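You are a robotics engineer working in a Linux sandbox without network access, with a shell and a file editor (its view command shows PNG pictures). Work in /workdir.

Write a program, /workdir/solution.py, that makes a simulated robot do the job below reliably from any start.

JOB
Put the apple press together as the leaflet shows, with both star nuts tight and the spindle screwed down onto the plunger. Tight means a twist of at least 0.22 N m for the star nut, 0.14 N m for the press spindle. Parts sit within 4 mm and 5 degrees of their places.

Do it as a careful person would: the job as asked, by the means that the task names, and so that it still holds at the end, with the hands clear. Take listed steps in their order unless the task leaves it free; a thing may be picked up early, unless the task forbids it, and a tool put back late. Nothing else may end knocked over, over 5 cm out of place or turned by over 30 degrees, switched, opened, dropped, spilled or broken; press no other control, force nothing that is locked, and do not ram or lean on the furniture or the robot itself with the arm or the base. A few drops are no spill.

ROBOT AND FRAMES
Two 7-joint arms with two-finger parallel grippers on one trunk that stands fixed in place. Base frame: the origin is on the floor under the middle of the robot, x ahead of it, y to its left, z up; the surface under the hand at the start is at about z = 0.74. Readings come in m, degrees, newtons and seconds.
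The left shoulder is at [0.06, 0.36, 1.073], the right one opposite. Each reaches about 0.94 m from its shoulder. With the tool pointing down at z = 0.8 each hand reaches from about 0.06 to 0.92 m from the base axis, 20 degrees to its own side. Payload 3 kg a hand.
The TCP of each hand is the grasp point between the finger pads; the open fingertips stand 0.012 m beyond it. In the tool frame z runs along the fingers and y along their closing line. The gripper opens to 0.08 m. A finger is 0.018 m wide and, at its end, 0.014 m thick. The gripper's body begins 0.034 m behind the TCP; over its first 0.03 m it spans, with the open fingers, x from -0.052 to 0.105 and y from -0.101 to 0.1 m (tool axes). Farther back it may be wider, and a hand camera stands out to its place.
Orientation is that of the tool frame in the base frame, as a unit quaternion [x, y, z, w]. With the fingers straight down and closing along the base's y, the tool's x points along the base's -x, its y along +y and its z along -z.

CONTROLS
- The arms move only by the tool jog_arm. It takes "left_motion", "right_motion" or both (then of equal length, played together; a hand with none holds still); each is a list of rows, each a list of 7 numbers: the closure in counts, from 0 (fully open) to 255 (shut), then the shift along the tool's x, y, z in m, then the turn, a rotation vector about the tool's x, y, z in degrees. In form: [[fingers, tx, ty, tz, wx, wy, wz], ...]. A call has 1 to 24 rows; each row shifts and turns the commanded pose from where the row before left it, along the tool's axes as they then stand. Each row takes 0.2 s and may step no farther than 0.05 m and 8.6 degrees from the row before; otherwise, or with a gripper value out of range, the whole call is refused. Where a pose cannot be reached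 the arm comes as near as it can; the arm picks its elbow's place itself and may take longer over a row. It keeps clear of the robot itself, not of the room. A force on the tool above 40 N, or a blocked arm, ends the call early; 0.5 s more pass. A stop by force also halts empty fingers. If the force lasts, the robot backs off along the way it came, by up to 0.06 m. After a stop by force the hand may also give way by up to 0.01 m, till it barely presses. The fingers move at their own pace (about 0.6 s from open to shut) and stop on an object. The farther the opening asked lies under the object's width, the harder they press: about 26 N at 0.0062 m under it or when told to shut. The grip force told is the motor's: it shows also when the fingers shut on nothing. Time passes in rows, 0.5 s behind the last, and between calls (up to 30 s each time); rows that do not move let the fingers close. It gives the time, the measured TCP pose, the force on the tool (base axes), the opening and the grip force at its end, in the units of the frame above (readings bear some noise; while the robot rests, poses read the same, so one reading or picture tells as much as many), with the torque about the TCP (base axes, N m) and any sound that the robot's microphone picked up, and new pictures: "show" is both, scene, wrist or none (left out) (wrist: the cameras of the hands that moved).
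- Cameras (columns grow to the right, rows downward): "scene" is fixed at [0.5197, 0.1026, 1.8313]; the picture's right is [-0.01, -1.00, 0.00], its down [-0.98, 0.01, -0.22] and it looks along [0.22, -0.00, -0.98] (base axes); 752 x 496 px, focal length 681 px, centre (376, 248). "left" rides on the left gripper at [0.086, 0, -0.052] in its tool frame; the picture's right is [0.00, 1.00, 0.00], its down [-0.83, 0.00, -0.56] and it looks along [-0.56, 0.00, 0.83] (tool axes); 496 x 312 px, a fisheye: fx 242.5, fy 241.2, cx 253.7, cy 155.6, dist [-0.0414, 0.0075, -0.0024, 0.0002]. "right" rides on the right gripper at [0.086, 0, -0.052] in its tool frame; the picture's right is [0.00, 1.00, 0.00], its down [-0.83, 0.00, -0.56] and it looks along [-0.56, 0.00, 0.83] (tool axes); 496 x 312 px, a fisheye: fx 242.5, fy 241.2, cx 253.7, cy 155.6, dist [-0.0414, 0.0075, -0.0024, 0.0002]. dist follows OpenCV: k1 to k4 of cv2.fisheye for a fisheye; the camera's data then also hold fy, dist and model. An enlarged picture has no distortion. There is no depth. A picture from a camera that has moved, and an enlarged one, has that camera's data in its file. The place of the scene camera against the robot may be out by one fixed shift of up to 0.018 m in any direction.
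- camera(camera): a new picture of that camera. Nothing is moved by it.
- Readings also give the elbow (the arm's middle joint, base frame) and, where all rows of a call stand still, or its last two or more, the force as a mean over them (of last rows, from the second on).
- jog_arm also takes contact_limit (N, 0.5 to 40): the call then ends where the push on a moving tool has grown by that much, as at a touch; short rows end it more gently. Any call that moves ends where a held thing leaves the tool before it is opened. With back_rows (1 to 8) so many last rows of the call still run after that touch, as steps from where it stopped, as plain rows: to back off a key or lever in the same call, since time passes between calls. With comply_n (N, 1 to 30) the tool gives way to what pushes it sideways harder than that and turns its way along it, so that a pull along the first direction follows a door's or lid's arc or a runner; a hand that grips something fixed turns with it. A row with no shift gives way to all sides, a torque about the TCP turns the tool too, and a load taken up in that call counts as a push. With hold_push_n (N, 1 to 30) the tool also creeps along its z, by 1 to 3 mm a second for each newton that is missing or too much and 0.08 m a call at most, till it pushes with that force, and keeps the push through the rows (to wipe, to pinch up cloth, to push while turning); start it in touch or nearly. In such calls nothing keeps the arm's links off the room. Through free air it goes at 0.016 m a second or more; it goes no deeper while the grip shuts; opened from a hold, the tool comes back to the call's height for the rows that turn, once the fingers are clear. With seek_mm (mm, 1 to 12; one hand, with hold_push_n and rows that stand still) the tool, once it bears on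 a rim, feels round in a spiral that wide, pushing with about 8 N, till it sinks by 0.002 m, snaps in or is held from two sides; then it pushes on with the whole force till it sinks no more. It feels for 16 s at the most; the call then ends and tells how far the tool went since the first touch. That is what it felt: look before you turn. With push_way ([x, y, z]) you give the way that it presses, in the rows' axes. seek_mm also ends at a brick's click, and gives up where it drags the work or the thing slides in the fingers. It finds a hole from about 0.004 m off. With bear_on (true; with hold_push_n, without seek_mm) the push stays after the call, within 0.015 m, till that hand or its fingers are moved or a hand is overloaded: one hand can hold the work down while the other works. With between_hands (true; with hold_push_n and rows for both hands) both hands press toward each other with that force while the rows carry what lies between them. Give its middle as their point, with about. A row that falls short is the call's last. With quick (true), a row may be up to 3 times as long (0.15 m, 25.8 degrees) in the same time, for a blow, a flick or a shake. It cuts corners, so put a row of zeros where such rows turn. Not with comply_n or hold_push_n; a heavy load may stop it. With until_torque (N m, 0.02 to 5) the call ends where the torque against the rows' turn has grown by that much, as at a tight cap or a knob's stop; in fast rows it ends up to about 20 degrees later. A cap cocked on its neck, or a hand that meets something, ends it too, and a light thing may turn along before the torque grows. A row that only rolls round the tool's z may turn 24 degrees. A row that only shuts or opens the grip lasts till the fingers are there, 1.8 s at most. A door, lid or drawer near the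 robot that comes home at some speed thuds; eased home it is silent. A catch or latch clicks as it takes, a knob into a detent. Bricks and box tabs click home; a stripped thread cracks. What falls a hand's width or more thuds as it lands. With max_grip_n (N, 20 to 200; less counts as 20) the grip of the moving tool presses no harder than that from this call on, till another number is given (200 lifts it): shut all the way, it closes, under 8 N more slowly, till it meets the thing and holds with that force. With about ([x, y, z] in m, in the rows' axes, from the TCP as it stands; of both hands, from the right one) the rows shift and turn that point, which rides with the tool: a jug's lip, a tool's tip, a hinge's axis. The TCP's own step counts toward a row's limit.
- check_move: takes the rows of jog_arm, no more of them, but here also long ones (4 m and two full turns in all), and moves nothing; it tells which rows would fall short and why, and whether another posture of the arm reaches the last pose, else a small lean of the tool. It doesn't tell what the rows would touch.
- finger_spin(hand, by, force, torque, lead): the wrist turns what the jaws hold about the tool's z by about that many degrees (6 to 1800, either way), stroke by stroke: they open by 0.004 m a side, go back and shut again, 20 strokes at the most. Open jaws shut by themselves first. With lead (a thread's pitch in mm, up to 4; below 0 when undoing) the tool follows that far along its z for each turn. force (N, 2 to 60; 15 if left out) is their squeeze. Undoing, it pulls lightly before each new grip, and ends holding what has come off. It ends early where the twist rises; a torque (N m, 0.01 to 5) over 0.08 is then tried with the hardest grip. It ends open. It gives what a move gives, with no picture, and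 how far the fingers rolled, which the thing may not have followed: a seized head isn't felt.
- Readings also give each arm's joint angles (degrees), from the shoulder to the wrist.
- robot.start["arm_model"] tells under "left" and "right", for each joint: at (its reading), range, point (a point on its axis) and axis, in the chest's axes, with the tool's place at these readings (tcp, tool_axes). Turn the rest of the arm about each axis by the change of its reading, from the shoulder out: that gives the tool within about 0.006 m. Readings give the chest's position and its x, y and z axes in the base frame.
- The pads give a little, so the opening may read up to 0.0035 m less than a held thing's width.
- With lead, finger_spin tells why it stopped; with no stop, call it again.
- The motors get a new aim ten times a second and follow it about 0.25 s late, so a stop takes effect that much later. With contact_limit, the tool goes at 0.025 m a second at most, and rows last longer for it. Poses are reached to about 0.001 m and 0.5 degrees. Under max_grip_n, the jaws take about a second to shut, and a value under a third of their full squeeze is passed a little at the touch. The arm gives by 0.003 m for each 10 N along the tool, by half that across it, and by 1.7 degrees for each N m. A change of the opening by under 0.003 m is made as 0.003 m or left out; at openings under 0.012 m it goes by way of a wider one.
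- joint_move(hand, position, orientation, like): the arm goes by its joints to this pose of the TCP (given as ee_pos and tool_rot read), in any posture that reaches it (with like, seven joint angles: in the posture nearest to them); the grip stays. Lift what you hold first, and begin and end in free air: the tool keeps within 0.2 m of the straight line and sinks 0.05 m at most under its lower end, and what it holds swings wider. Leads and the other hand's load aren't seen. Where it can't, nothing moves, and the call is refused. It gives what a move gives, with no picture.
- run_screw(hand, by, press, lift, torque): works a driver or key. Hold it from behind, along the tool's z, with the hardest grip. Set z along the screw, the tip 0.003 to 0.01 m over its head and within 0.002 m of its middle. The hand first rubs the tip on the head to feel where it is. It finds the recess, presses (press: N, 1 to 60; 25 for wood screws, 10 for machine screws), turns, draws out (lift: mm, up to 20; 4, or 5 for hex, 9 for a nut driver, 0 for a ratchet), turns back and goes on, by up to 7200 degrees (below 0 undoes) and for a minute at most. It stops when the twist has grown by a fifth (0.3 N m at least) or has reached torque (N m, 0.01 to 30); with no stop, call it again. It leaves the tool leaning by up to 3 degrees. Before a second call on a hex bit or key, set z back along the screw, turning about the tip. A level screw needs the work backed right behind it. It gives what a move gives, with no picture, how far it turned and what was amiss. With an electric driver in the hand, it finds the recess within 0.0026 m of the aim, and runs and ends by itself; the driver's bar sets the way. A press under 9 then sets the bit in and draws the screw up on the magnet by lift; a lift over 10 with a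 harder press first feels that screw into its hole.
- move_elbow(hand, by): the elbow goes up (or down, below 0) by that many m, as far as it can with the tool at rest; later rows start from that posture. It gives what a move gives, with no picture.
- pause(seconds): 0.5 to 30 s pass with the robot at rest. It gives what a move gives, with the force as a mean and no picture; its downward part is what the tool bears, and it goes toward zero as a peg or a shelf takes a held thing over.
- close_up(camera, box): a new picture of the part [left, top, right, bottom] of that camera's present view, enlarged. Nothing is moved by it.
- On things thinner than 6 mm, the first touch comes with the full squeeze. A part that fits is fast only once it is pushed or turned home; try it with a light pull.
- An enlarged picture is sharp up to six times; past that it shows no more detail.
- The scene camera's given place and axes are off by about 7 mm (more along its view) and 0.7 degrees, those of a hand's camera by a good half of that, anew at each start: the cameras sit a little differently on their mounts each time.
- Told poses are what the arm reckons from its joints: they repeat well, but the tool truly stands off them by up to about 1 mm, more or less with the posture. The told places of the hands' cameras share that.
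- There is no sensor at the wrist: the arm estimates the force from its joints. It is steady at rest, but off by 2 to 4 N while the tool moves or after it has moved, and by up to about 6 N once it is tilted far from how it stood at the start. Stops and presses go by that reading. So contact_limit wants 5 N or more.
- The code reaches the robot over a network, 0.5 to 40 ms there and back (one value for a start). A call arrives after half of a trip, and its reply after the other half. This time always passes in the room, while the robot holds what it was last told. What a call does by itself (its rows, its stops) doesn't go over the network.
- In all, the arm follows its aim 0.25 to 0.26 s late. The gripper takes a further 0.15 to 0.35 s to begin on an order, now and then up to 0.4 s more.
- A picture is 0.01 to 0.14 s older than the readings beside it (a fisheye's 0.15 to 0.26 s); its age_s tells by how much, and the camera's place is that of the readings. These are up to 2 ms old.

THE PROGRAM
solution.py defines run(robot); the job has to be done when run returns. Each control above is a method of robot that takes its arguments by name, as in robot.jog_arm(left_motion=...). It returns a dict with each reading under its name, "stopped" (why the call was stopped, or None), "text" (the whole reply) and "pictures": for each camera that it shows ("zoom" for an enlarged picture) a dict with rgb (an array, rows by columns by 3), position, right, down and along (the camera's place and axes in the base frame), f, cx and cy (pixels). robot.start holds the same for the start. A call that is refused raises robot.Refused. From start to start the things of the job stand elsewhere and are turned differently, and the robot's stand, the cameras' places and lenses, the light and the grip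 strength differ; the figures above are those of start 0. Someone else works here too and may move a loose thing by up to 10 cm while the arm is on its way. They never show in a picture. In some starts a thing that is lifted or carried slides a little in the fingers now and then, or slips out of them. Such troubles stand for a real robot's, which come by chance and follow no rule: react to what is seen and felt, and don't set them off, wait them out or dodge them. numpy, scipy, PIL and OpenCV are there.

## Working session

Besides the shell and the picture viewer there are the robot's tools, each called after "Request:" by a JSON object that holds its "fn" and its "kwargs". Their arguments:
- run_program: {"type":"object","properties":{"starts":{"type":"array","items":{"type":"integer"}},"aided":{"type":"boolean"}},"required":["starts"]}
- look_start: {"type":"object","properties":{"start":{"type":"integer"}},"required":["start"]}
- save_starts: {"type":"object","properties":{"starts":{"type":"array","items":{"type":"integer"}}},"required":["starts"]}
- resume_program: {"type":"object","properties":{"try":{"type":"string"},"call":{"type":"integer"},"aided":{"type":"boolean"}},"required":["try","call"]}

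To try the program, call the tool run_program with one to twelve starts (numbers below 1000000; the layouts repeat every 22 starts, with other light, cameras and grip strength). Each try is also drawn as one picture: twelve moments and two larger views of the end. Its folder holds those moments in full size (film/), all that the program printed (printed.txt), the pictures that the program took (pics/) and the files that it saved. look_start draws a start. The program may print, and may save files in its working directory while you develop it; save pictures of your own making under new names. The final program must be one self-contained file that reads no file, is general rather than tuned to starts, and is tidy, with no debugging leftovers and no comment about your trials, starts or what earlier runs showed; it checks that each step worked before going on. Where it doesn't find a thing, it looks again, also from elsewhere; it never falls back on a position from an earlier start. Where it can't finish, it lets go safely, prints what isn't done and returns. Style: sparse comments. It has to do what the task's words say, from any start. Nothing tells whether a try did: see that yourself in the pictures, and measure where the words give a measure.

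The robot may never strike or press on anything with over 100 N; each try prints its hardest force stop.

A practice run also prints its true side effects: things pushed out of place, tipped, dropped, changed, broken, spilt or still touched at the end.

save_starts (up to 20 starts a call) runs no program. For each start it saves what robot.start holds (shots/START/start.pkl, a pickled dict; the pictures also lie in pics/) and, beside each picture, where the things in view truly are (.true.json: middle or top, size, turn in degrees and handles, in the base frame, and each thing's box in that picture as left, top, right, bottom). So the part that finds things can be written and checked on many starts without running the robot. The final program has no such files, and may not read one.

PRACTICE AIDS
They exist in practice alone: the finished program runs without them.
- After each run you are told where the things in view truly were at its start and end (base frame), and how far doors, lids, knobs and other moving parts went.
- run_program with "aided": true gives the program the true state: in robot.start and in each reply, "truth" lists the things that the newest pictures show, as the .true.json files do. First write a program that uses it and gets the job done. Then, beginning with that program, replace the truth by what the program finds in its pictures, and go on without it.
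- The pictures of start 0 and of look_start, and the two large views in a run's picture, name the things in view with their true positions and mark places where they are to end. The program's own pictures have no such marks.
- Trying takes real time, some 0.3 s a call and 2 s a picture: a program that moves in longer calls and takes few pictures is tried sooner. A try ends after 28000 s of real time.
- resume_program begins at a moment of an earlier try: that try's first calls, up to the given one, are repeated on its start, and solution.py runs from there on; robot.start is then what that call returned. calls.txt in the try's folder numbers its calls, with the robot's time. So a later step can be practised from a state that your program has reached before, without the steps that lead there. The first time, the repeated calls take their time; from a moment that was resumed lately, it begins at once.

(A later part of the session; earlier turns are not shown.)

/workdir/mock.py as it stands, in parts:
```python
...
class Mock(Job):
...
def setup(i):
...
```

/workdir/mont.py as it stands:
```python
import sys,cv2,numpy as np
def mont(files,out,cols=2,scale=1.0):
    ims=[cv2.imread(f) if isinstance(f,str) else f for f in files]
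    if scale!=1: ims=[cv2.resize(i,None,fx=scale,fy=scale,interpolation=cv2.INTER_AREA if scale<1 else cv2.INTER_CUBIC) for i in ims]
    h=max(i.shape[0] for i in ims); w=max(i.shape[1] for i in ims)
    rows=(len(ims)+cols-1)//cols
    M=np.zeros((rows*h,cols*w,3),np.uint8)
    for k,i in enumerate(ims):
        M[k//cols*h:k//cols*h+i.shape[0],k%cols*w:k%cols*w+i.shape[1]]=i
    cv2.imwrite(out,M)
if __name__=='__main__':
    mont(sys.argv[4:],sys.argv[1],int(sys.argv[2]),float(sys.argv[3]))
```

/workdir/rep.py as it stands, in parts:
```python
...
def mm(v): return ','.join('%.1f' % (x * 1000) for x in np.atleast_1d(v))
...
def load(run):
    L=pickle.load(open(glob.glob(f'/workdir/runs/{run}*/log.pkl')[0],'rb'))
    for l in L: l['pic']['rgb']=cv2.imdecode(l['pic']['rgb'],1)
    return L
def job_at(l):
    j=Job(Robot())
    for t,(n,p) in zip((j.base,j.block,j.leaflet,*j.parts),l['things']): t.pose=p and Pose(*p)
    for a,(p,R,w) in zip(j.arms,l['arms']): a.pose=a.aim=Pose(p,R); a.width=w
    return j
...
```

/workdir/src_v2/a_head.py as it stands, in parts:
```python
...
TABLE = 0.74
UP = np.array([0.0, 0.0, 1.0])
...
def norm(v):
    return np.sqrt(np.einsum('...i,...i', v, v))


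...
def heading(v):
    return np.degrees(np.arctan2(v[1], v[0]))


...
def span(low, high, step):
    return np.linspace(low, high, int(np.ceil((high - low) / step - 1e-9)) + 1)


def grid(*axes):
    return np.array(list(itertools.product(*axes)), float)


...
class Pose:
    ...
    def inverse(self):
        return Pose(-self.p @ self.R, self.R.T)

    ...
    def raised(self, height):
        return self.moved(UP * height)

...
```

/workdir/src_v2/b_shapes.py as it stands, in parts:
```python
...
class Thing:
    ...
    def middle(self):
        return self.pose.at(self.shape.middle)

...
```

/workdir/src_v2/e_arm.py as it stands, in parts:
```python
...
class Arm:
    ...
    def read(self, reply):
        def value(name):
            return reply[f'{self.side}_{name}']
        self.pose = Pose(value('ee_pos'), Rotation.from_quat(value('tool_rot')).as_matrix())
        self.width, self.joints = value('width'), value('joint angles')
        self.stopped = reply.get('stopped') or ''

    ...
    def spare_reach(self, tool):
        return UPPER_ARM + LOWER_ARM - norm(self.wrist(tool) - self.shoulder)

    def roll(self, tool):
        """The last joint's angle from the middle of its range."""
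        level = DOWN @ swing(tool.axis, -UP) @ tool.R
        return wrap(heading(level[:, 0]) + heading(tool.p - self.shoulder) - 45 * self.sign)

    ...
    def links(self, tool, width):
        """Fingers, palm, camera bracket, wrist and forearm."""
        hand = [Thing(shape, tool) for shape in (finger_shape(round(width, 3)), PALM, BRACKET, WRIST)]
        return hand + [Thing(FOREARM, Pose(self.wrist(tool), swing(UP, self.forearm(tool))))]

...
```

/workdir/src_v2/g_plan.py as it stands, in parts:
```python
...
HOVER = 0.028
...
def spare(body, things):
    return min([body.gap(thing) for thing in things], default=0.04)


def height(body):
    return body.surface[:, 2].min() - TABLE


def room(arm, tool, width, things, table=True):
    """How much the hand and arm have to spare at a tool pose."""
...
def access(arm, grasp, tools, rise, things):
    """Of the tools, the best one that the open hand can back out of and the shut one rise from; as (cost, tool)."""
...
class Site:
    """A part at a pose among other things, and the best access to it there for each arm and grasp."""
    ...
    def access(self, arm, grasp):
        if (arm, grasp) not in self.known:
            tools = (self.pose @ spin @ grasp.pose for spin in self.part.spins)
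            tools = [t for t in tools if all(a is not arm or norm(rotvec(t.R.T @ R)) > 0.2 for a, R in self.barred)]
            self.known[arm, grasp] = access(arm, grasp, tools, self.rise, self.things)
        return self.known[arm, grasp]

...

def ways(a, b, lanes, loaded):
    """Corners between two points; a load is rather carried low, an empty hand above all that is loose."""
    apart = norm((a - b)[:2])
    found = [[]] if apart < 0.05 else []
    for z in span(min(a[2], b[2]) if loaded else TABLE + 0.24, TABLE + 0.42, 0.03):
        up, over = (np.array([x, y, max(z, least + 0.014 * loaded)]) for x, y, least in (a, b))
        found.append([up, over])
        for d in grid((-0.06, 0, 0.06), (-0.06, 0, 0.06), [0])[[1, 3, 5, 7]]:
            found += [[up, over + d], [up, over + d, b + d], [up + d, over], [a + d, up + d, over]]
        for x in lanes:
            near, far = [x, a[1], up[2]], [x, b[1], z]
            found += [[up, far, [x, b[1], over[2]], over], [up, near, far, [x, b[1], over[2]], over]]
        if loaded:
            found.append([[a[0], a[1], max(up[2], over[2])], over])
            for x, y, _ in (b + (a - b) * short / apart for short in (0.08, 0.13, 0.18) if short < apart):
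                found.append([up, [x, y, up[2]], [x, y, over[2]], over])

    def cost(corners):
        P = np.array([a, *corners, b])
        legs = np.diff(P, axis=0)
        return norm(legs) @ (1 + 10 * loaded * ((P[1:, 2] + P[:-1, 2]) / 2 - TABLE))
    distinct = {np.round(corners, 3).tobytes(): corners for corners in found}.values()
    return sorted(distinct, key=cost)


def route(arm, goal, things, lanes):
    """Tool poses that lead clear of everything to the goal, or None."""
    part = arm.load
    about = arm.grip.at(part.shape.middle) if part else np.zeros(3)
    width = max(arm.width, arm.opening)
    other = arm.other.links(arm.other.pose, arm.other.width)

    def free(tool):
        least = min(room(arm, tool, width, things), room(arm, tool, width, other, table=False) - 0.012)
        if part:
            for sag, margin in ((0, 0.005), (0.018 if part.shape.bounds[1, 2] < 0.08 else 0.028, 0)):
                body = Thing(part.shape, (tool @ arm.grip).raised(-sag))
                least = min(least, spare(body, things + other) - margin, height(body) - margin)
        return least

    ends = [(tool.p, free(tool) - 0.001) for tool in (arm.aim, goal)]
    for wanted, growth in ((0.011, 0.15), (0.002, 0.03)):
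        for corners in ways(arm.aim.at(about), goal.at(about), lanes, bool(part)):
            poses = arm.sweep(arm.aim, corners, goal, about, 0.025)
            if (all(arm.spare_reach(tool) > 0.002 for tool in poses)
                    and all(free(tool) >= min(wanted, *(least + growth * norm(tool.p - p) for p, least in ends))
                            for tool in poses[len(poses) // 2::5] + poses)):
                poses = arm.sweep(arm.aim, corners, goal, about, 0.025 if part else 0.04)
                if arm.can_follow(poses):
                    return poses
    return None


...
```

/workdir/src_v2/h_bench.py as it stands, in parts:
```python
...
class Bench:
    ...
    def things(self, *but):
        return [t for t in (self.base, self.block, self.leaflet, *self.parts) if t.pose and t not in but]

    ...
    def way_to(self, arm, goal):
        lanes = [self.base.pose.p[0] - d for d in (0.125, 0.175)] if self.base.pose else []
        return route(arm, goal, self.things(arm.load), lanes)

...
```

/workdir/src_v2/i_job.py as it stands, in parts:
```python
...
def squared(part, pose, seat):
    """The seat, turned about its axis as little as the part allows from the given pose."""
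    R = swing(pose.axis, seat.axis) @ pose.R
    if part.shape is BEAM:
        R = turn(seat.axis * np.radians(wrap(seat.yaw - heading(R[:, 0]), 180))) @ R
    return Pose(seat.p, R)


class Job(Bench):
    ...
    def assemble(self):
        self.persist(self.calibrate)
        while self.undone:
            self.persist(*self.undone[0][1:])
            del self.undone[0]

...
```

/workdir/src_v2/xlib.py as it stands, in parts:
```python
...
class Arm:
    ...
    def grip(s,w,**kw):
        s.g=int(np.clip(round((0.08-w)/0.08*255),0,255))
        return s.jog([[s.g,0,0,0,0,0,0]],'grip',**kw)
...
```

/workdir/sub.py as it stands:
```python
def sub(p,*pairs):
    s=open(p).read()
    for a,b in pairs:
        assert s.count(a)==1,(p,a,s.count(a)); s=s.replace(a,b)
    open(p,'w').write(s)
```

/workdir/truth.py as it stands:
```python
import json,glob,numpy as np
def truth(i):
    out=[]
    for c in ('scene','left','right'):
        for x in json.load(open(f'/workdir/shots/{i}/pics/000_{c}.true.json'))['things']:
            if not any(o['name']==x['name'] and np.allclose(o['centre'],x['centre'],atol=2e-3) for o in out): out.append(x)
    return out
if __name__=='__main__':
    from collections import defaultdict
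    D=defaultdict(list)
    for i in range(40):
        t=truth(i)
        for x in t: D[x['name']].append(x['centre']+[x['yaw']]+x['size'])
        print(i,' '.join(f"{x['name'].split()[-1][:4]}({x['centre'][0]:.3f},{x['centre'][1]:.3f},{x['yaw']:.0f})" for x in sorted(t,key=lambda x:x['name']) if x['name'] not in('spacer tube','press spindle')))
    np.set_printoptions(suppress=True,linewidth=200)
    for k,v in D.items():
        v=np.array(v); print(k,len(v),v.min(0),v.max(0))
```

View /workdir/runs/049_start129/film.png

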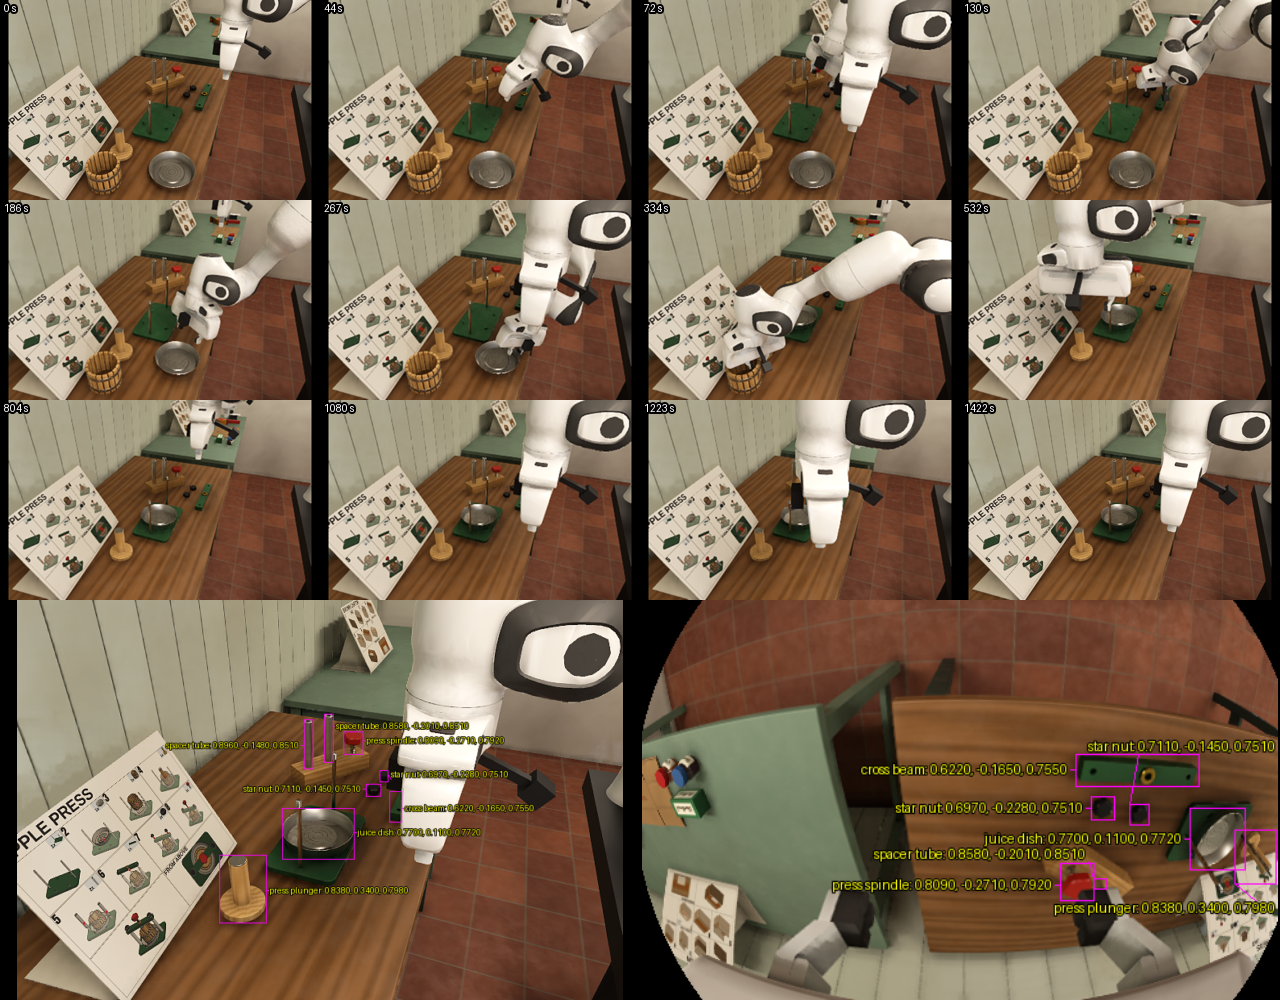

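```bash
cd /workdir && cat mock.py; echo ------; cat cover.py; echo -----; cat rep.py; ls runs/049_start129/pics | sed -n 100,125p | tr '\n' ' '
```

```text
import glob,pickle,sys,time
for f in sorted(glob.glob('/workdir/src/[a-i]_*.py')): exec(compile(open(f).read(),f,'exec'))
from truth import truth
def mm(v): return ','.join('%.0f' % (x * 1000) for x in np.atleast_1d(v))
def desc(t,a=None): return f'b{a.bend(t):.0f} '*1 + desc0(t) if a else desc0(t)
def desc0(t): return f'lean{np.degrees(np.arccos(-t.axis[2])):.0f}@{heading(t.axis):.0f} cam{t.yaw:.0f}'
class Robot:
    class Refused(Exception): pass
    def __init__(s,i): s.start=pickle.load(open(f'/workdir/shots/{i}/start.pkl','rb'))
PATH=[]
def follow(self,poses,**o):
    for a,b in zip([self.aim]+poses,poses):
        s=a.inverse()@b; assert norm(s.p)<0.05 and np.degrees(norm(rotvec(s.R)))<8.6,(norm(s.p),np.degrees(norm(rotvec(s.R))))
    if poses: self.pose=self.aim=poses[-1]
    self.width=self.opening if self.opening else self.grasp.width if self.load else WANT[0]
    if self.load: self.carry(); PATH.append([height(Thing(self.load.shape,p@self.grip)) for p in poses])
    return False
Arm.follow=follow; Arm.can_follow=lambda s,*p: True; Arm.rest=lambda s,*a: None; Arm.look=lambda s,*a: None
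WANT=[0]
class Mock(Job):
    verbose=False
    def calibrate(s): pass
    def survey(s,needed):
        s.take_stations(STATIONS[0])
        for p in needed:
            if not p.pose:
                lean=min(p.leans,key=lambda l:abs(l-p.last.lean)); m=p.last.at(p.shape.middle)
                p.pose=resting(p.shape,rz(heading(p.last.axis))@ry(lean)).moved([*m[:2],TABLE])
    def spot_check(s,*a): return 0
    def measure(s,*a): return 0
    def pick(s,plan): WANT[0]=plan.grasp.width; super().pick(plan)
    def lower(s,arm,goal,*a): arm.move(goal)
    def inspect(s,*a): pass
    def choose(s,parts,seat):
        t=time.time(); p=super().choose(parts,seat); part=p.source.part; g=p.target.pose
        s.notes.append(f'{part.name[-5:]}:{p.arm.side[0]}{part.grasps.index(p.grasp)} {p.cost:.1f} b{p.arm.bend(p.pick):.0f}/{p.arm.bend(p.place):.0f}'+(('+'+mm(g.p[2]-seat.p[2]))*bool(g.p[2]>seat.p[2]) if norm((g.p-seat.p)[:2])<1e-3 else ' RELAY'+mm(g.p[:2])+' lean%.0f'%g.lean))
        if s.verbose: print(s.notes[-1],'pick',desc(p.pick,p.arm),'place',desc(p.place,p.arm),'%.1fs'%(time.time()-t))
        return p
    def watch(s,*a,**k):
        t=time.time(); arm=super().watch(*a,**k)
        if s.verbose: print('    watch',arm.side,mm(arm.pose.p),desc(arm.pose),'%.1fs'%(time.time()-t))
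    def travel(s,arm,goal,*a,**k):
        t=time.time(); super().travel(arm,goal,*a,**k)
        if s.verbose and (arm.load or time.time()-t>1): print('    travel',arm.side,'%.1fs'%(time.time()-t),arm.load and mm(PATH[-1][::3]))
    def fasten(s,parts,support,place):
        part=s.install(parts,support,place); g=part.grasps[0]; site=Site(part,part.pose,s.things(part),0)
        (c,tool),arm=min(((site.access(arm,g),arm) for arm in s.arms),key=lambda i:i[0][0]); assert tool
        s.park(arm.other); s.come_to(arm,part,g,tool); arm.move(backed(tool,g.standoff)); part.pose=part.pose.raised(-part.thread.travel)
    def persist(s,action,*d): action(*d)
def setup(i):
    j=Mock(Robot(i)); j.notes=[]; T=truth(i)
    def get(n): return [Pose([*t['centre'][:2],t['foot_top_z'][0]],rz(t['yaw'])) for t in T if t['name']==n]
    j.base.pose=Pose([0.77,0.11,0.74],rz(90)); j.leaflet.pose=Pose([1.005,0.35,0.873],rz(-84)@rx(60))
    for p,n in ((j.dish,'juice dish'),(j.cage,'slatted cage'),(j.plunger,'press plunger'),(j.beam,'cross beam'),(j.spindle,'press spindle')): p.pose=get(n)[0]
    for p,q in zip(j.tubes+j.nuts,get('spacer tube')+get('star nut')): p.pose=q
    j.block.pose=Pose([*(j.spindle.pose.p-0.075*j.spindle.pose.R[:,0])[:2],0.74],j.spindle.pose.R)
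    c=np.vstack([t.surface[:,:2] for t in j.things(j.leaflet)]); j.area=(c.min(0),c.max(0))
    return j
if __name__=='__main__':
    for i in map(int,sys.argv[1:]):
        j=setup(i); j.verbose=len(sys.argv)==2; t=time.time()
        try: j.assemble()
        except Trouble as e: j.notes.append('TROUBLE '+str(e))
        print(i,'%.0fs'%(time.time()-t),' | '.join(j.notes),flush=True)
------
import sys
from mock import *
import random
ORDER=['dish','cage','plunger','tube','tube2','beam','nut','nut2','spindle']
def stage(j,k):
    used=[]
    for name,act,parts,support,place in j.undone[:k]:
        p=[p for p in parts if not p.seated][0]; p.support,p.place=support,place; p.pose=p.seat.raised(-p.thread.travel if p.thread else 0); p.seated=True
    del j.undone[:k]
def trial(name,lean,seed,verbose=False):
    rng=random.Random(seed); j=setup(seed%22); k=ORDER.index(name); stage(j,k); j.verbose=verbose
    _,act,parts,support,place=j.undone[0]
    p=[p for p in parts if not p.seated][-1]
    for o in parts:
        if o is not p and not o.seated: o.seated=True
    side=1 if k<3 else -1
    while True:
        x,y,yaw=rng.uniform(0.56,0.93),0.11+side*rng.uniform(-0.15,0.45),rng.uniform(-180,180)
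        R=rz(yaw)@(rx(lean) if name=='beam' else ry(lean))
        p.pose=resting(p.shape,R).moved([x,y,TABLE])
        if spare(p,j.things(p))>0.0 and p.surface[:,0].min()>0.52: break
    g=spare(p,j.things(p)); t=time.time()
    try: j.install([p],support,place); ok='ok  '
    except Trouble as e: ok='FAIL'; j.notes.append(str(e)[:28])
    print(ok,name,lean,seed,'(%.2f,%.2f) yaw %4.0f gap %s %.0fs'%(x,y,yaw,mm(g),time.time()-t),' | '.join(j.notes),flush=True)
if __name__=='__main__':
    for s in range(int(sys.argv[3]),int(sys.argv[4])): trial(sys.argv[1],int(sys.argv[2]),s,int(sys.argv[4])-int(sys.argv[3])==1)
-----
# offline replay helpers
import glob,pickle,sys,time
for f in sorted(glob.glob('/workdir/src/[a-i]_*.py')): exec(compile(open(f).read(),f,'exec'))
from mont import mont
np.set_printoptions(precision=4,suppress=True,linewidth=200)
def mm(v): return ','.join('%.1f' % (x * 1000) for x in np.atleast_1d(v))
class Robot:
    def __init__(s): s.start=pickle.load(open('/workdir/shots/0/start.pkl','rb'))
def load(run):
    L=pickle.load(open(glob.glob(f'/workdir/runs/{run}*/log.pkl')[0],'rb'))
    for l in L: l['pic']['rgb']=cv2.imdecode(l['pic']['rgb'],1)
    return L
def job_at(l):
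    j=Job(Robot())
    for t,(n,p) in zip((j.base,j.block,j.leaflet,*j.parts),l['things']): t.pose=p and Pose(*p)
    for a,(p,R,w) in zip(j.arms,l['arms']): a.pose=a.aim=Pose(p,R); a.width=w
    return j
def view(l):
    j=job_at(l); o=j.arms[l['hand']=='left']
    return View(l['pic'],Pose(l['p'],l['R']),l['w'],l['mount'].copy(),np.zeros(3),o.links(o.pose,o.width))
def draw(view,things,screens=(),scale=1):
    im=np.clip(view.rgb[...,::-1],0,255).astype(np.uint8).copy()
    if scale!=1: im=cv2.resize(im,None,fx=scale,fy=scale,interpolation=cv2.INTER_CUBIC)
    for t in things:
        E=view.contours(t,[o for o in list(things)+list(screens) if o is not t])
        for u in (view.project(t.pose.at(E[:,:3]))+0.5)*scale-0.5:
            cv2.circle(im,(int(round(u[0]*16)),int(round(u[1]*16))),14,(255,255,0),-1,cv2.LINE_AA,4)
    return im
if __name__=='__main__':
    L=load(sys.argv[1]); ims=[]
    for i in map(int,sys.argv[2:]):
        l=L[i]; j=job_at(L[min(i+1,len(L)-1)] if 0 else l); v=view(l)
        im=draw(v,j.things(j.leaflet)); cv2.putText(im,f"{i} {l['tag']} {l['hand']}",(5,15),0,0.5,(255,255,255),1); ims.append(im)
    mont(ims,'/workdir/v/a.png',min(len(ims),3),1 if len(ims)<=6 else 0.7)
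262_zoom.png 263_zoom.json 263_zoom.png 264_zoom.json 264_zoom.png 271_zoom.json 271_zoom.png 276_zoom.json 276_zoom.png 282_zoom.json 282_zoom.png 292_zoom.json 292_zoom.png 294_zoom.json 294_zoom.png 295_zoom.json 295_zoom.png 296_zoom.json 296_zoom.png 303_zoom.json 303_zoom.png 305_zoom.json 305_zoom.png 306_zoom.json 306_zoom.png 307_zoom.json 
```

```bash
cd /workdir && sed -n '/choose star nut/,+14p' runs/049_start124/dev.txt | head -40 | cut -c1-220; grep -h "wrench" runs/046_start6[369]/dev.txt | cut -c1-200
```

```text
 401 choose star nut left grasp0 cost 0.47 pick(715.6,-66.5,754.5) lean0@122 camdir18 place(769.9,213.2,935.7) lean0@-4 camdir105  [6s c417 v93]
 408 spot_check star nut (715.9,-65.2,740.4) lean0.0 off 1.4 q0.67 [1s c422 v94]
 410 spot_check star nut (716.1,-65.1,740.0) lean0.0 off 0.4 q0.64 [1s c426 v95]
 412 measure star nut (715.4,-64.7,769.2) lean0.4 slid 0.7 shifts 0.0,0.0,0.0 q0.63 [0s c431 v96]
 412 pick w 34.8 J [21.0, 69.0, 23.0, 54.0, -25.0, 61.0, -120.0]  [12s c431 v96]
 423 !! travel: no free way for the left hand q [] call 431 view 96
 426 measure star nut (715.4,-64.7,769.2) lean0.2 slid 0.1 shifts 0.0,0.0,0.0 q0.61 [0s c432 v97]
 432 !! travel: no free way for the left hand q [] call 433 view 97
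 437 let_go (716.9,-65.2,790.1) lean0@0 camdir18  [6s c437 v97]
 447 best_fit star nut seeds 2 -> 0.00  [0s c451 v101]
 449 best_fit star nut seeds 594 -> 0.63 (717.7,-65.6,748.6) lean1  [1s c451 v101]
 451 watch right(667.6,-68.7,854.7) lean12@4 camdir-176  [2s c454 v101]
 453 watch right(708.8,-142.0,836.9) lean28@84 camdir-96  [2s c459 v102]
 455 best_fit star nut seeds 3 -> 0.68 (715.8,-66.7,752.0) lean0  [1s c461 v103]
 456 best_fit star nut seeds 60 -> 0.28 (710.7,-66.3,757.7) lean93  [1s c461 v103]
 461 choose star nut left grasp1 cost 0.46 pick(715.8,-66.7,754.5) lean0@79 camdir17 place(769.9,213.2,935.7) lean0@-4 camdir105  [5s c466 v103]
 466 spot_check star nut (716.6,-64.8,740.2) lean0.2 off 2.0 q0.63 [1s c471 v104]
 468 spot_check star nut (716.7,-64.9,740.1) lean0.2 off 0.2 q0.64 [1s c475 v105]
 471 measure star nut (716.5,-64.1,769.8) lean0.3 slid 0.8 shifts 0.0,0.0,0.0 q0.61 [0s c480 v106]
 471 pick w 34.8 J [21.0, 70.0, 22.0, 53.0, -24.0, 61.0, -121.0]  [10s c480 v106]
 487 watch right(691.2,82.4,1044.5) lean42@59 camdir-121  [5s c487 v106]
 490 measure star nut (771.3,213.9,951.4) lean0.4 slid 1.0 shifts 0.2,-0.5,0.0 -0.7,0.1,-0.7 q0.58 [0s c491 v108]
 494 lower at 0.4,0.2,-0.5 stopped True F [-1.5, 1.9, 2.1] J [4, 40, 10, 80, -7, 61, -60] b60  [2s c496 v108]
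 496 inspect star nut (769.9,213.4,921.2) lean0.2 off 0.0,0.2,0.0 q0.63 [0s c501 v110]
 496 install star nut  [58s c501 v110]
 499 spot_check star nut (769.8,213.4,921.2) lean0.0 off 0.1 q0.57 [1s c504 v111]
 500 spot_check star nut (769.5,214.5,920.8) lean0.0 off 1.3 q0.57 [1s c508 v112]
 536    call 510 finger_spin ['fingers rolled: 720.0']
 538 follow_thread star nut (769.9,213.2,917.4) lean0.0 yaw 60.2 tool 769.7,213.2,932.0 q0.56,0.55,0.58 [2s c513 v113]
 568    call 514 finger_spin ['fingers rolled: 720.0']
 632 choose star nut right grasp2 cost 0.24 pick(706.3,-248.9,758.6) lean15@21 camdir-159 place(770.4,8.2,937.2) lean15@45 camdir-135  [3s c548 v121]
 634 spot_check star nut (706.4,-248.9,741.0) lean0.0 off 1.6 q0.67 [1s c552 v122]
 636 spot_check star nut (706.7,-248.6,739.9) lean0.0 off 1.2 q0.62 [1s c556 v123]
 640 measure star nut (706.8,-248.7,769.7) lean0.1 slid 0.9 shifts 0.0,0.0,0.0 q0.54,0.19,0.21,0.15,0.21,0.51,0.16 [0s c562 v124]
 640 pick w 34.8 J [-7.0, 41.0, 15.0, 112.0, -20.0, 15.0, 2.0]  [8s c562 v124]
 646 watch left(693.6,183.0,1111.6) lean28@-66 camdir114  [3s c567 v124]
 650 measure star nut (771.7,9.1,952.5) lean0.4 slid 2.0 shifts -0.5,0.6,-0.0 0.1,0.5,-0.6 q0.52,0.53,0.18,0.15,0.53,0.52,0.20 [1s c571 v126]
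 657 lower at 0.1,-0.0,-0.6 stopped False F [1.0, -1.0, 6.5] J [7, 51, 28, 72, -20, 49, -10] b47  [4s c581 v126]
 660 inspect star nut (770.3,7.8,921.3) lean0.2 off -0.1,-0.4,0.1 q0.59 [0s c586 v128]
 660 install star nut  [36s c586 v128]
 640    off aim wrench left -1.1,0.0,-0.4 [0.2 0.2 1.4] n 6 c 708 [-3.6, 42.0, 20.7, 81.0, -16.0, 60.2, -104.2] []
 641    off aim wrench left -1.1,0.0,-0.3 [0.  0.2 1.5] n 1 c 709 [-3.6, 41.9, 20.7, 81.1, -15.9, 60.1, -104.1] []
 641 wrench [  1.  20. 200.][(' nut', '770.0,213.0', -78.0), ('base', '770.0,110.0', -90.0)]  [5s c709 v151]
 814    off aim wrench left -0.4,-0.6,0.2 [-0.1  0.2  1.5] n 6 c 832 [21.2, 59.7, 11.2, 47.3, -9.8, 74.0, -66.4] []
 815 wrench [ 30.  20. 200.][(' nut', '769.0,7.0', -110.0), ('base', '770.0,110.0', -90.0)]  [5s c833 v178]
 983 wrench [10. 12. 20.][('ndle', '770.0,110.0', -2.0), ('base', '770.0,110.0', -90.0)]  [4s c953 v204]
 528 wrench [ 16.  20. 200.][(' nut', '770.0,213.0', -48.0), ('base', '770.0,110.0', -90.0)]  [4s c529 v115]
 719 wrench [ 16.  20. 200.][(' nut', '770.0,7.0', -48.0), ('base', '770.0,110.0', -90.0)]  [4s c690 v149]
 897    off aim wrench left 0.5,0.5,0.3 [-0.1 -0.1  1.6] n 4 c 815 [10.7, 44.2, 13.1, 68.8, -9.7, 68.0, -62.6] []
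 897 wrench [ 5. 12. 20.][('ndle', '769.0,109.0', 120.0), ('base', '770.0,110.0', -90.0)]  [3s c816 v176]
 780    off aim wrench left -0.4,0.8,-0.3 [ 0.3 -0.   1.1] n 6 c 809 [0.9, 41.0, 14.3, 81.1, -11.1, 59.3, -73.0] []
 781 wrench [ 19.  20. 200.][(' nut', '770.0,213.0', -75.0), ('base', '770.0,110.0', -90.0)]  [6s c810 v176]
 991 wrench [ 17.  20. 200.][(' nut', '769.0,7.0', -48.0), ('base', '770.0,110.0', -90.0)]  [5s c950 v203]
1343 wrench [ 8. 12. 20.][('ndle', '770.0,109.0', 149.0), ('base', '770.0,110.0', -90.0)]  [4s c1170 v256]
```

```bash
cd /workdir && cat > t40.py <<'E'
# replay the carry that follows view i of a run
from rep import *
Arm.can_follow=lambda s,*p: True
run,i,k=sys.argv[1],int(sys.argv[2]),int(sys.argv[3])
L=load(run); l=L[i]; j=job_at(l)
print(l['tag'],[(n,p and mm(p[0])) for n,p in l['things']])
arm=j.arms[l['hand']=='right']; part=min(j.parts,key=lambda p:norm(p.middle-arm.pose.p) if p.pose else 9)
_,act,parts,support,place=j.undone[k]
part.support,part.place=support,place
arm.load=part; arm.grip=arm.pose.inverse()@part.pose; arm.opening=0; arm.grasp=part.grasps[int(sys.argv[4])]
t=Site(part,part.seat,j.things(part),part.entry+HOVER); pl=t.access(arm,arm.grasp)[1]
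goal=(squared(part,pl@arm.grip,part.seat)@arm.grip.inverse()).raised(t.rise)
print(mm(arm.pose.p),'->',mm(goal.p), arm.roll(arm.pose),arm.roll(goal),arm.spare_reach(arm.pose),arm.spare_reach(goal))
t0=time.time(); poses=j.way_to(arm,goal); print('%.1fs'%(time.time()-t0))
for n,p in enumerate(poses or []): b=Thing(part.shape,p@arm.grip); print(n+1,mm(b.middle[:2]),mm(height(b)))
E
export OMP_NUM_THREADS=1; python3 t40.py 049_start129 51 1 0; python3 t40.py 049_start124 96 7 0 | head -3;  python3 t40.py 049_start124 96 6 0 | head -30
```

```text
pick [('base', '770.3,110.3,739.6'), ('peg block', '852.5,-210.3,740.0'), ('leaflet', '994.0,388.9,873.0'), ('cross beam', '622.7,-164.8,739.6'), ('juice dish', '770.8,110.4,756.6'), ('cage', '827.3,472.0,769.3'), ('spindle', '807.3,-271.0,744.0'), ('plunger', '839.6,339.5,740.0'), ('spacer tube', '856.8,-202.3,785.0'), ('spacer tube', '894.2,-149.3,785.1'), ('star nut', '697.0,-227.9,740.0'), ('star nut', '711.2,-145.1,740.0')]
795.3,432.4,830.8 -> 726.2,84.7,855.1 -0.12291260991710828 -7.289686624026871 0.06794129520924619 0.0868761017416837
0.7s
1 827.3,472.0 48.6
2 827.3,472.0 67.9
3 827.3,472.0 87.3
4 827.3,472.0 87.3
5 804.6,472.0 87.3
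6 781.8,472.0 87.3
7 759.1,472.0 87.3
8 736.3,472.0 87.3
9 713.6,472.0 87.3
10 690.8,472.0 87.3
11 668.0,472.0 87.3
12 645.3,472.0 87.3
13 645.3,472.0 87.3
14 645.3,447.9 87.3
15 645.3,423.8 87.3
16 645.3,399.6 87.3
17 645.3,375.5 87.3
18 645.3,351.4 87.4
19 645.3,327.3 87.4
20 645.3,303.2 87.4
21 645.3,279.1 87.4
22 645.3,255.0 87.4
23 645.3,230.9 87.4
24 645.3,206.7 87.4
25 645.3,182.6 87.4
26 645.3,158.5 87.4
27 645.3,134.4 87.4
28 645.3,110.3 87.4
29 645.3,110.3 87.4
30 645.3,110.3 87.4
31 645.3,110.3 87.4
32 666.1,110.3 87.4
33 687.0,110.3 87.4
34 707.8,110.3 87.4
35 728.6,110.3 87.4
36 749.5,110.3 87.4
37 770.3,110.3 87.4
38 770.3,110.3 87.4
39 770.3,110.3 70.5
40 770.3,110.3 53.6
pick [('base', '770.2,110.7,740.2'), ('peg block', '816.2,-189.9,740.0'), ('leaflet', '1025.3,407.2,873.4'), ('cross beam', '769.9,111.2,890.2'), ('juice dish', '770.5,111.2,757.2'), ('cage', '770.1,110.8,761.2'), ('spindle', '800.3,-262.7,744.0'), ('plunger', '769.9,111.2,766.7'), ('spacer tube', '770.1,213.3,757.2'), ('spacer tube', '770.4,7.8,757.2'), ('star nut', '715.8,-65.3,769.4'), ('star nut', '706.3,-248.9,742.6')]
715.7,-65.5,784.5 -> 770.6,8.1,967.5 83.71051991607897 3.501405661499234 0.020902594637115857 0.007293016863168744
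1.6s
pick [('base', '770.2,110.7,740.2'), ('peg block', '816.2,-189.9,740.0'), ('leaflet', '1025.3,407.2,873.4'), ('cross beam', '769.9,111.2,890.2'), ('juice dish', '770.5,111.2,757.2'), ('cage', '770.1,110.8,761.2'), ('spindle', '800.3,-262.7,744.0'), ('plunger', '769.9,111.2,766.7'), ('spacer tube', '770.1,213.3,757.2'), ('spacer tube', '770.4,7.8,757.2'), ('star nut', '715.8,-65.3,769.4'), ('star nut', '706.3,-248.9,742.6')]
715.7,-65.5,784.5 -> 770.1,213.1,967.5 83.71051991607897 18.157017486047323 0.020902594637115857 0.07443956556340925
2.8s
1 715.8,-65.3 53.7
2 715.8,-65.3 78.1
3 715.8,-65.3 102.4
4 715.8,-65.3 126.8
5 715.8,-65.3 151.1
6 715.8,-65.3 175.5
7 715.8,-65.3 175.5
8 721.2,-43.4 180.6
9 726.6,-21.6 185.6
10 732.0,0.3 190.7
11 737.4,22.1 195.8
12 742.8,43.9 200.9
13 748.2,65.8 206.0
14 753.6,87.6 211.1
15 759.1,109.5 216.2
16 764.5,131.3 221.3
17 769.9,153.2 226.4
18 769.9,153.2 226.4
19 769.9,173.2 221.7
20 769.9,193.2 217.1
21 769.9,213.2 212.4
```

```bash
cd /workdir && cat > t41.py <<'E'
from rep import *
Arm.can_follow=lambda s,*p: True
L=load('049_start124')
for i in (95,96,97,105,106):
    l=L[i]; print(i,l['tag'],[ (mm(p),round(heading(R[:,0])),round(w,4)) for p,R,w in l['arms']],[(n,p and mm(p[0])) for n,p in l['things'][-2:]])
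l=L[97]; j=job_at(l); arm=j.arms[0]; part=j.nuts[0]
other=arm.other.links(arm.other.pose,arm.other.width)
for h in span(0,0.2,0.02):
    tool=arm.pose.raised(h)
    print(mm(h),[mm(spare(k,j.things(part))) for k in arm.links(tool,arm.width)], mm(room(arm,tool,arm.width,other,False)), mm(arm.spare_reach(tool)))
E
export OMP_NUM_THREADS=1; python3 t41.py
```

```text
95 spot_check [('716.0,-65.3,755.0', 18, 0.0559), ('499.0,-460.4,1100.8', 180, 0.0799)] [('star nut', '715.9,-65.2,740.4'), ('star nut', '706.3,-248.9,742.6')]
96 pick [('715.7,-65.5,784.5', 18, 0.0348), ('499.0,-460.4,1100.8', 180, 0.0799)] [('star nut', '715.8,-65.3,769.4'), ('star nut', '706.3,-248.9,742.6')]
97 set_aside [('715.7,-65.5,784.5', 18, 0.0348), ('499.0,-460.4,1100.8', 180, 0.0799)] [('star nut', '715.4,-64.7,769.2'), ('star nut', '706.3,-248.9,742.6')]
105 spot_check [('717.1,-64.9,754.4', 18, 0.0556), ('500.1,-460.1,1099.9', 180, 0.0799)] [('star nut', '716.6,-64.8,740.2'), ('star nut', '706.3,-248.9,742.6')]
106 pick [('717.4,-64.6,784.2', 18, 0.0348), ('500.1,-460.1,1099.9', 180, 0.0799)] [('star nut', '717.1,-64.6,770.0'), ('star nut', '706.3,-248.9,742.6')]
0.0 ['25.6', '19.8', '20.3', '13.7', '40.0'] 28.0 20.9
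20.0 ['40.0', '19.8', '7.2', '15.5', '40.0'] 28.0 23.0
40.0 ['40.0', '19.8', '7.2', '30.6', '40.0'] 28.0 24.4
60.0 ['40.0', '19.9', '7.2', '40.0', '40.0'] 28.0 25.3
80.0 ['40.0', '27.8', '7.2', '40.0', '40.0'] 28.0 25.7
100.0 ['40.0', '28.5', '11.8', '40.0', '40.0'] 28.0 25.4
120.0 ['40.0', '38.3', '28.8', '40.0', '40.0'] 28.0 24.6
140.0 ['40.0', '40.0', '40.0', '40.0', '40.0'] 28.0 23.2
160.0 ['40.0', '40.0', '40.0', '40.0', '40.0'] 28.0 21.3
180.0 ['40.0', '40.0', '40.0', '40.0', '40.0'] 28.0 18.7
200.0 ['40.0', '40.0', '40.0', '40.0', '40.0'] 28.0 15.7
```

```bash
cd /workdir && cat > t42.py <<'E'
# carry profiles in the mock: length carried at more than 55 mm over the table, and planning time
import sys
from mock import *
import mock
REC=[]
_t=Mock.travel
def travel(s,arm,goal,*a,**k):
    part=arm.load; t=time.time()
    if part:
        poses=s.way_to(arm,goal); dt=time.time()-t
        if poses:
            B=[Thing(part.shape,p@arm.grip) for p in [arm.aim]+poses]; M=np.array([b.middle for b in B]); H=np.array([height(b) for b in B])[1:]
            d=norm(np.diff(M,axis=0)); REC.append((part.name,d.sum(),d[H>0.056].sum(),dt,len(poses)))
        k['poses']=poses
    _t(s,arm,goal,*a,**k)
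Mock.travel=travel
for i in map(int,sys.argv[1:]):
    j=setup(i); REC.clear()
    try: j.assemble()
    except Trouble as e: print('TROUBLE',e)
    print(i,' '.join('%s %.2f/%.2f %.0fs'%(n[-4:],hi,tot,dt) for n,tot,hi,dt,r in REC),flush=True)
E
export OMP_NUM_THREADS=1; nproc; time (seq 0 21 | xargs -P 8 -n 1 python3 t42.py | sort -n > c1.txt); cat c1.txt
```

```text
1
0 dish 0.38/0.41 1s cage 0.73/0.76 3s nger 0.46/0.48 2s tube 0.48/0.48 1s tube 0.26/0.26 0s beam 0.42/0.43 1s  nut 0.50/0.52 3s  nut 0.32/0.34 1s ndle 0.52/0.52 5s
1 dish 0.26/0.44 1s cage 0.62/0.66 2s nger 0.65/0.67 3s tube 0.50/0.50 2s tube 0.24/0.24 0s beam 0.37/0.39 2s  nut 0.49/0.52 2s  nut 0.31/0.33 0s ndle 0.51/0.51 3s
2 dish 0.38/0.41 1s cage 0.61/0.65 2s nger 0.52/0.55 3s tube 0.44/0.44 1s tube 0.25/0.25 0s beam 0.36/0.38 2s  nut 0.51/0.54 3s  nut 0.28/0.30 1s ndle 0.48/0.48 3s
3 dish 0.38/0.41 1s cage 0.77/0.81 3s nger 0.44/0.47 3s tube 0.40/0.40 1s tube 0.25/0.25 0s beam 0.35/0.37 1s  nut 0.45/0.47 3s  nut 0.29/0.31 1s ndle 0.50/0.50 4s
4 dish 0.38/0.40 1s cage 0.67/0.71 3s nger 0.43/0.45 3s tube 0.42/0.42 2s tube 0.25/0.25 0s beam 0.35/0.38 3s  nut 0.41/0.49 2s  nut 0.29/0.31 2s ndle 0.51/0.51 3s
5 dish 0.38/0.40 2s cage 0.61/0.64 2s nger 0.49/0.51 3s tube 0.44/0.44 3s tube 0.24/0.24 0s beam 0.40/0.42 1s  nut 0.51/0.53 3s  nut 0.30/0.32 1s ndle 0.47/0.47 4s
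6 dish 0.26/0.42 1s cage 0.71/0.75 3s nger 0.50/0.52 3s tube 0.50/0.50 1s tube 0.26/0.26 0s beam 0.37/0.40 2s  nut 0.51/0.53 3s  nut 0.24/0.32 2s ndle 0.52/0.52 4s
7 dish 0.38/0.41 1s cage 0.59/0.63 2s nger 0.46/0.49 3s tube 0.43/0.43 0s tube 0.24/0.24 0s beam 0.39/0.41 2s  nut 0.47/0.49 3s  nut 0.28/0.30 1s ndle 0.48/0.48 4s
8 dish 0.38/0.41 1s cage 0.61/0.65 2s nger 0.48/0.51 3s tube 0.46/0.46 1s tube 0.27/0.27 0s beam 0.46/0.47 4s  nut 0.47/0.49 3s  nut 0.30/0.32 1s ndle 0.53/0.53 6s
9 dish 0.37/0.40 1s cage 0.61/0.65 2s nger 0.47/0.49 3s tube 0.38/0.38 1s tube 0.24/0.24 1s beam 0.40/0.41 1s  nut 0.40/0.42 3s  nut 0.34/0.35 0s ndle 0.48/0.48 5s
10 dish 0.26/0.45 1s cage 0.75/0.78 3s nger 0.44/0.47 4s tube 0.39/0.39 2s tube 0.22/0.22 0s beam 0.45/0.47 3s  nut 0.44/0.46 5s  nut 0.32/0.34 1s ndle 0.46/0.46 4s
11 dish 0.27/0.41 1s cage 0.60/0.63 3s nger 0.64/0.65 3s tube 0.41/0.41 3s tube 0.23/0.23 1s beam 0.43/0.44 3s  nut 0.47/0.49 3s  nut 0.33/0.34 0s ndle 0.46/0.46 4s
12 dish 0.22/0.43 1s cage 0.69/0.73 3s nger 0.46/0.48 4s tube 0.45/0.45 2s tube 0.26/0.26 0s beam 0.40/0.42 3s  nut 0.45/0.47 4s  nut 0.29/0.31 2s ndle 0.49/0.49 1s
13 dish 0.39/0.42 1s cage 0.76/0.80 3s nger 0.64/0.66 4s tube 0.53/0.53 1s tube 0.23/0.23 1s beam 0.34/0.36 2s  nut 0.40/0.42 3s  nut 0.31/0.33 1s ndle 0.53/0.53 6s
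14 dish 0.34/0.42 1s cage 0.74/0.77 3s nger 0.42/0.45 3s tube 0.38/0.38 1s tube 0.25/0.25 0s beam 0.34/0.37 2s  nut 0.41/0.44 15s  nut 0.32/0.35 0s ndle 0.49/0.49 4s
15 dish 0.37/0.40 1s cage 0.69/0.73 3s nger 0.49/0.52 4s tube 0.42/0.42 0s tube 0.21/0.21 0s beam 0.41/0.44 3s  nut 0.51/0.53 4s  nut 0.32/0.35 0s ndle 0.47/0.47 5s
16 dish 0.38/0.40 2s cage 0.61/0.65 3s nger 0.45/0.48 5s tube 0.40/0.40 0s tube 0.27/0.27 0s beam 0.39/0.41 2s  nut 0.50/0.52 2s  nut 0.27/0.29 3s ndle 0.52/0.52 3s
17 dish 0.26/0.42 2s cage 0.62/0.66 3s nger 0.47/0.49 3s tube 0.38/0.38 1s tube 0.24/0.24 0s beam 0.39/0.40 1s  nut 0.46/0.48 2s  nut 0.30/0.32 1s ndle 0.47/0.47 2s
18 dish 0.24/0.41 2s cage 0.76/0.79 4s nger 0.45/0.48 3s tube 0.44/0.44 2s tube 0.25/0.25 0s beam 0.35/0.37 2s  nut 0.47/0.49 1s  nut 0.33/0.35 0s ndle 0.50/0.50 1s
19 dish 0.40/0.43 2s cage 0.72/0.76 4s nger 0.50/0.52 3s tube 0.46/0.46 0s tube 0.26/0.26 0s beam 0.40/0.42 2s  nut 0.51/0.53 2s  nut 0.33/0.34 1s ndle 0.50/0.50 2s
20 dish 0.38/0.41 2s cage 0.58/0.62 3s nger 0.51/0.53 3s tube 0.39/0.39 0s tube 0.25/0.25 0s beam 0.42/0.44 1s  nut 0.49/0.52 3s  nut 0.28/0.30 0s ndle 0.51/0.51 1s
21 dish 0.32/0.41 2s cage 0.59/0.62 3s nger 0.42/0.45 2s tube 0.43/0.43 2s tube 0.24/0.24 0s beam 0.42/0.43 2s  nut 0.48/0.50 1s  nut 0.29/0.31 0s ndle 0.47/0.47 1s
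real	3m29.199s
user	6m45.987s
sys	0m0.874s
```

```bash
cd /workdir && python3 - <<'E'
from sub import sub
s=open('src/g_plan.py').read()
old=s[s.index('def ways('):s.index('def route(')]
new='''def ways(a, b, lanes, load):
    """Corners between two points; a load is carried low as far as may be, an empty hand above all that is loose."""
    apart, start = norm((a - b)[:2]), a + UP * 0.014 * bool(load)
    found = [[]] if apart < 0.05 else []
    tracks = [[]] + [[b + (a - b) * short / apart] for short in (0.08, 0.13, 0.18) if short < apart]
    for x, y in grid(lanes, b[1] + np.array([-0.07, 0, 0.07])):
        tracks += [[(x, y)], [(x, a[1]), (x, y)]]
    for z in span(min(a[2], b[2]) if load else TABLE + 0.24, TABLE + 0.42, 0.03):
        up, over = (np.array([x, y, max(z, least + 0.014 * bool(load))]) for x, y, least in (a, b))
        found.append([up, over])
        for d in grid((-0.06, 0, 0.06), (-0.06, 0, 0.06), [0])[[1, 3, 5, 7]]:
            found += [[up, over + d], [up, over + d, b + d], [up + d, over], [a + d, up + d, over]]
        for x in lanes:
            near, far = [x, a[1], up[2]], [x, b[1], z]
            found += [[up, far, [x, b[1], over[2]], over], [up, near, far, [x, b[1], over[2]], over]]
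        for track in tracks * bool(load):
            low = [[*corner[:2], start[2]] for corner in [start, *track]]
            found.append([*low, [*low[-1][:2], over[2]], over])

    def cost(corners):
        P = np.array([a, *corners, b])
        fall = (P[1:, 2] + P[:-1, 2]) / 2 - a[2] + height(load) if load else np.zeros(len(P) - 1)
        return norm(np.diff(P, axis=0)) @ np.interp(fall, [0.045, 0.09, 0.4], [1, 6, 10])
    distinct = {np.round(corners, 3).tobytes(): corners for corners in found}.values()
    return sorted(distinct, key=cost)


'''
sub('src/g_plan.py',(old,new),('lanes, bool(part)):','lanes, part):'))
E
export OMP_NUM_THREADS=1; time (seq 0 2 21 | xargs -P 2 -n 1 python3 t42.py | sort -n > c2.txt); cat c2.txt
```

```text
0 dish 0.20/0.53 0s cage 0.24/0.86 1s nger 0.29/0.77 1s tube 0.48/0.48 0s tube 0.26/0.26 0s beam 0.42/0.44 1s  nut 0.50/0.52 2s  nut 0.29/0.37 0s ndle 0.52/0.52 1s
2 dish 0.20/0.54 0s cage 0.24/0.86 1s nger 0.29/0.81 1s tube 0.44/0.44 0s tube 0.25/0.25 0s beam 0.34/0.42 1s  nut 0.37/0.84 1s  nut 0.27/0.29 0s ndle 0.48/0.48 1s
4 dish 0.38/0.40 0s cage 0.24/0.87 1s nger 0.29/0.74 1s tube 0.42/0.42 0s tube 0.25/0.25 0s beam 0.36/0.38 1s  nut 0.41/0.49 1s  nut 0.30/0.31 0s ndle 0.51/0.51 1s
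6 dish 0.20/0.53 0s cage 0.24/0.91 1s nger 0.29/0.82 1s tube 0.50/0.50 0s tube 0.26/0.26 0s beam 0.39/0.41 1s  nut 0.32/0.75 0s  nut 0.24/0.32 0s ndle 0.52/0.52 1s
8 dish 0.20/0.46 0s cage 0.24/0.85 1s nger 0.29/0.80 1s tube 0.46/0.46 0s tube 0.27/0.27 0s beam 0.38/0.65 1s  nut 0.32/0.74 0s  nut 0.28/0.36 0s ndle 0.53/0.53 1s
10 dish 0.20/0.50 0s cage 0.24/0.88 1s nger 0.29/0.73 1s tube 0.39/0.39 0s tube 0.22/0.22 0s beam 0.37/0.71 1s  nut 0.32/0.69 0s  nut 0.32/0.34 0s ndle 0.46/0.46 1s
12 dish 0.20/0.49 0s cage 0.24/0.89 1s nger 0.29/0.72 1s tube 0.45/0.45 0s tube 0.26/0.26 0s beam 0.42/0.44 1s  nut 0.45/0.47 1s  nut 0.29/0.31 0s ndle 0.49/0.49 0s
14 dish 0.34/0.42 0s cage 0.24/0.87 1s nger 0.29/0.72 1s tube 0.38/0.38 0s tube 0.25/0.25 0s beam 0.36/0.38 0s  nut 0.41/0.44 4s  nut 0.30/0.38 0s ndle 0.49/0.49 1s
16 dish 0.20/0.46 0s cage 0.25/0.66 1s nger 0.29/0.70 1s tube 0.40/0.40 0s tube 0.27/0.27 0s beam 0.41/0.43 1s  nut 0.48/0.57 1s  nut 0.25/0.33 1s ndle 0.52/0.52 1s
18 dish 0.24/0.41 0s cage 0.24/0.89 1s nger 0.29/0.77 1s tube 0.42/0.42 0s tube 0.25/0.25 0s beam 0.36/0.38 0s  nut 0.38/0.71 1s  nut 0.31/0.39 0s ndle 0.50/0.50 1s
20 dish 0.20/0.55 0s cage 0.25/0.63 1s nger 0.29/0.79 1s tube 0.39/0.39 0s tube 0.25/0.25 0s beam 0.42/0.44 1s  nut 0.32/0.74 0s  nut 0.26/0.34 0s ndle 0.51/0.51 1s
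real	1m42.694s
user	3m10.837s
sys	0m0.506s
```

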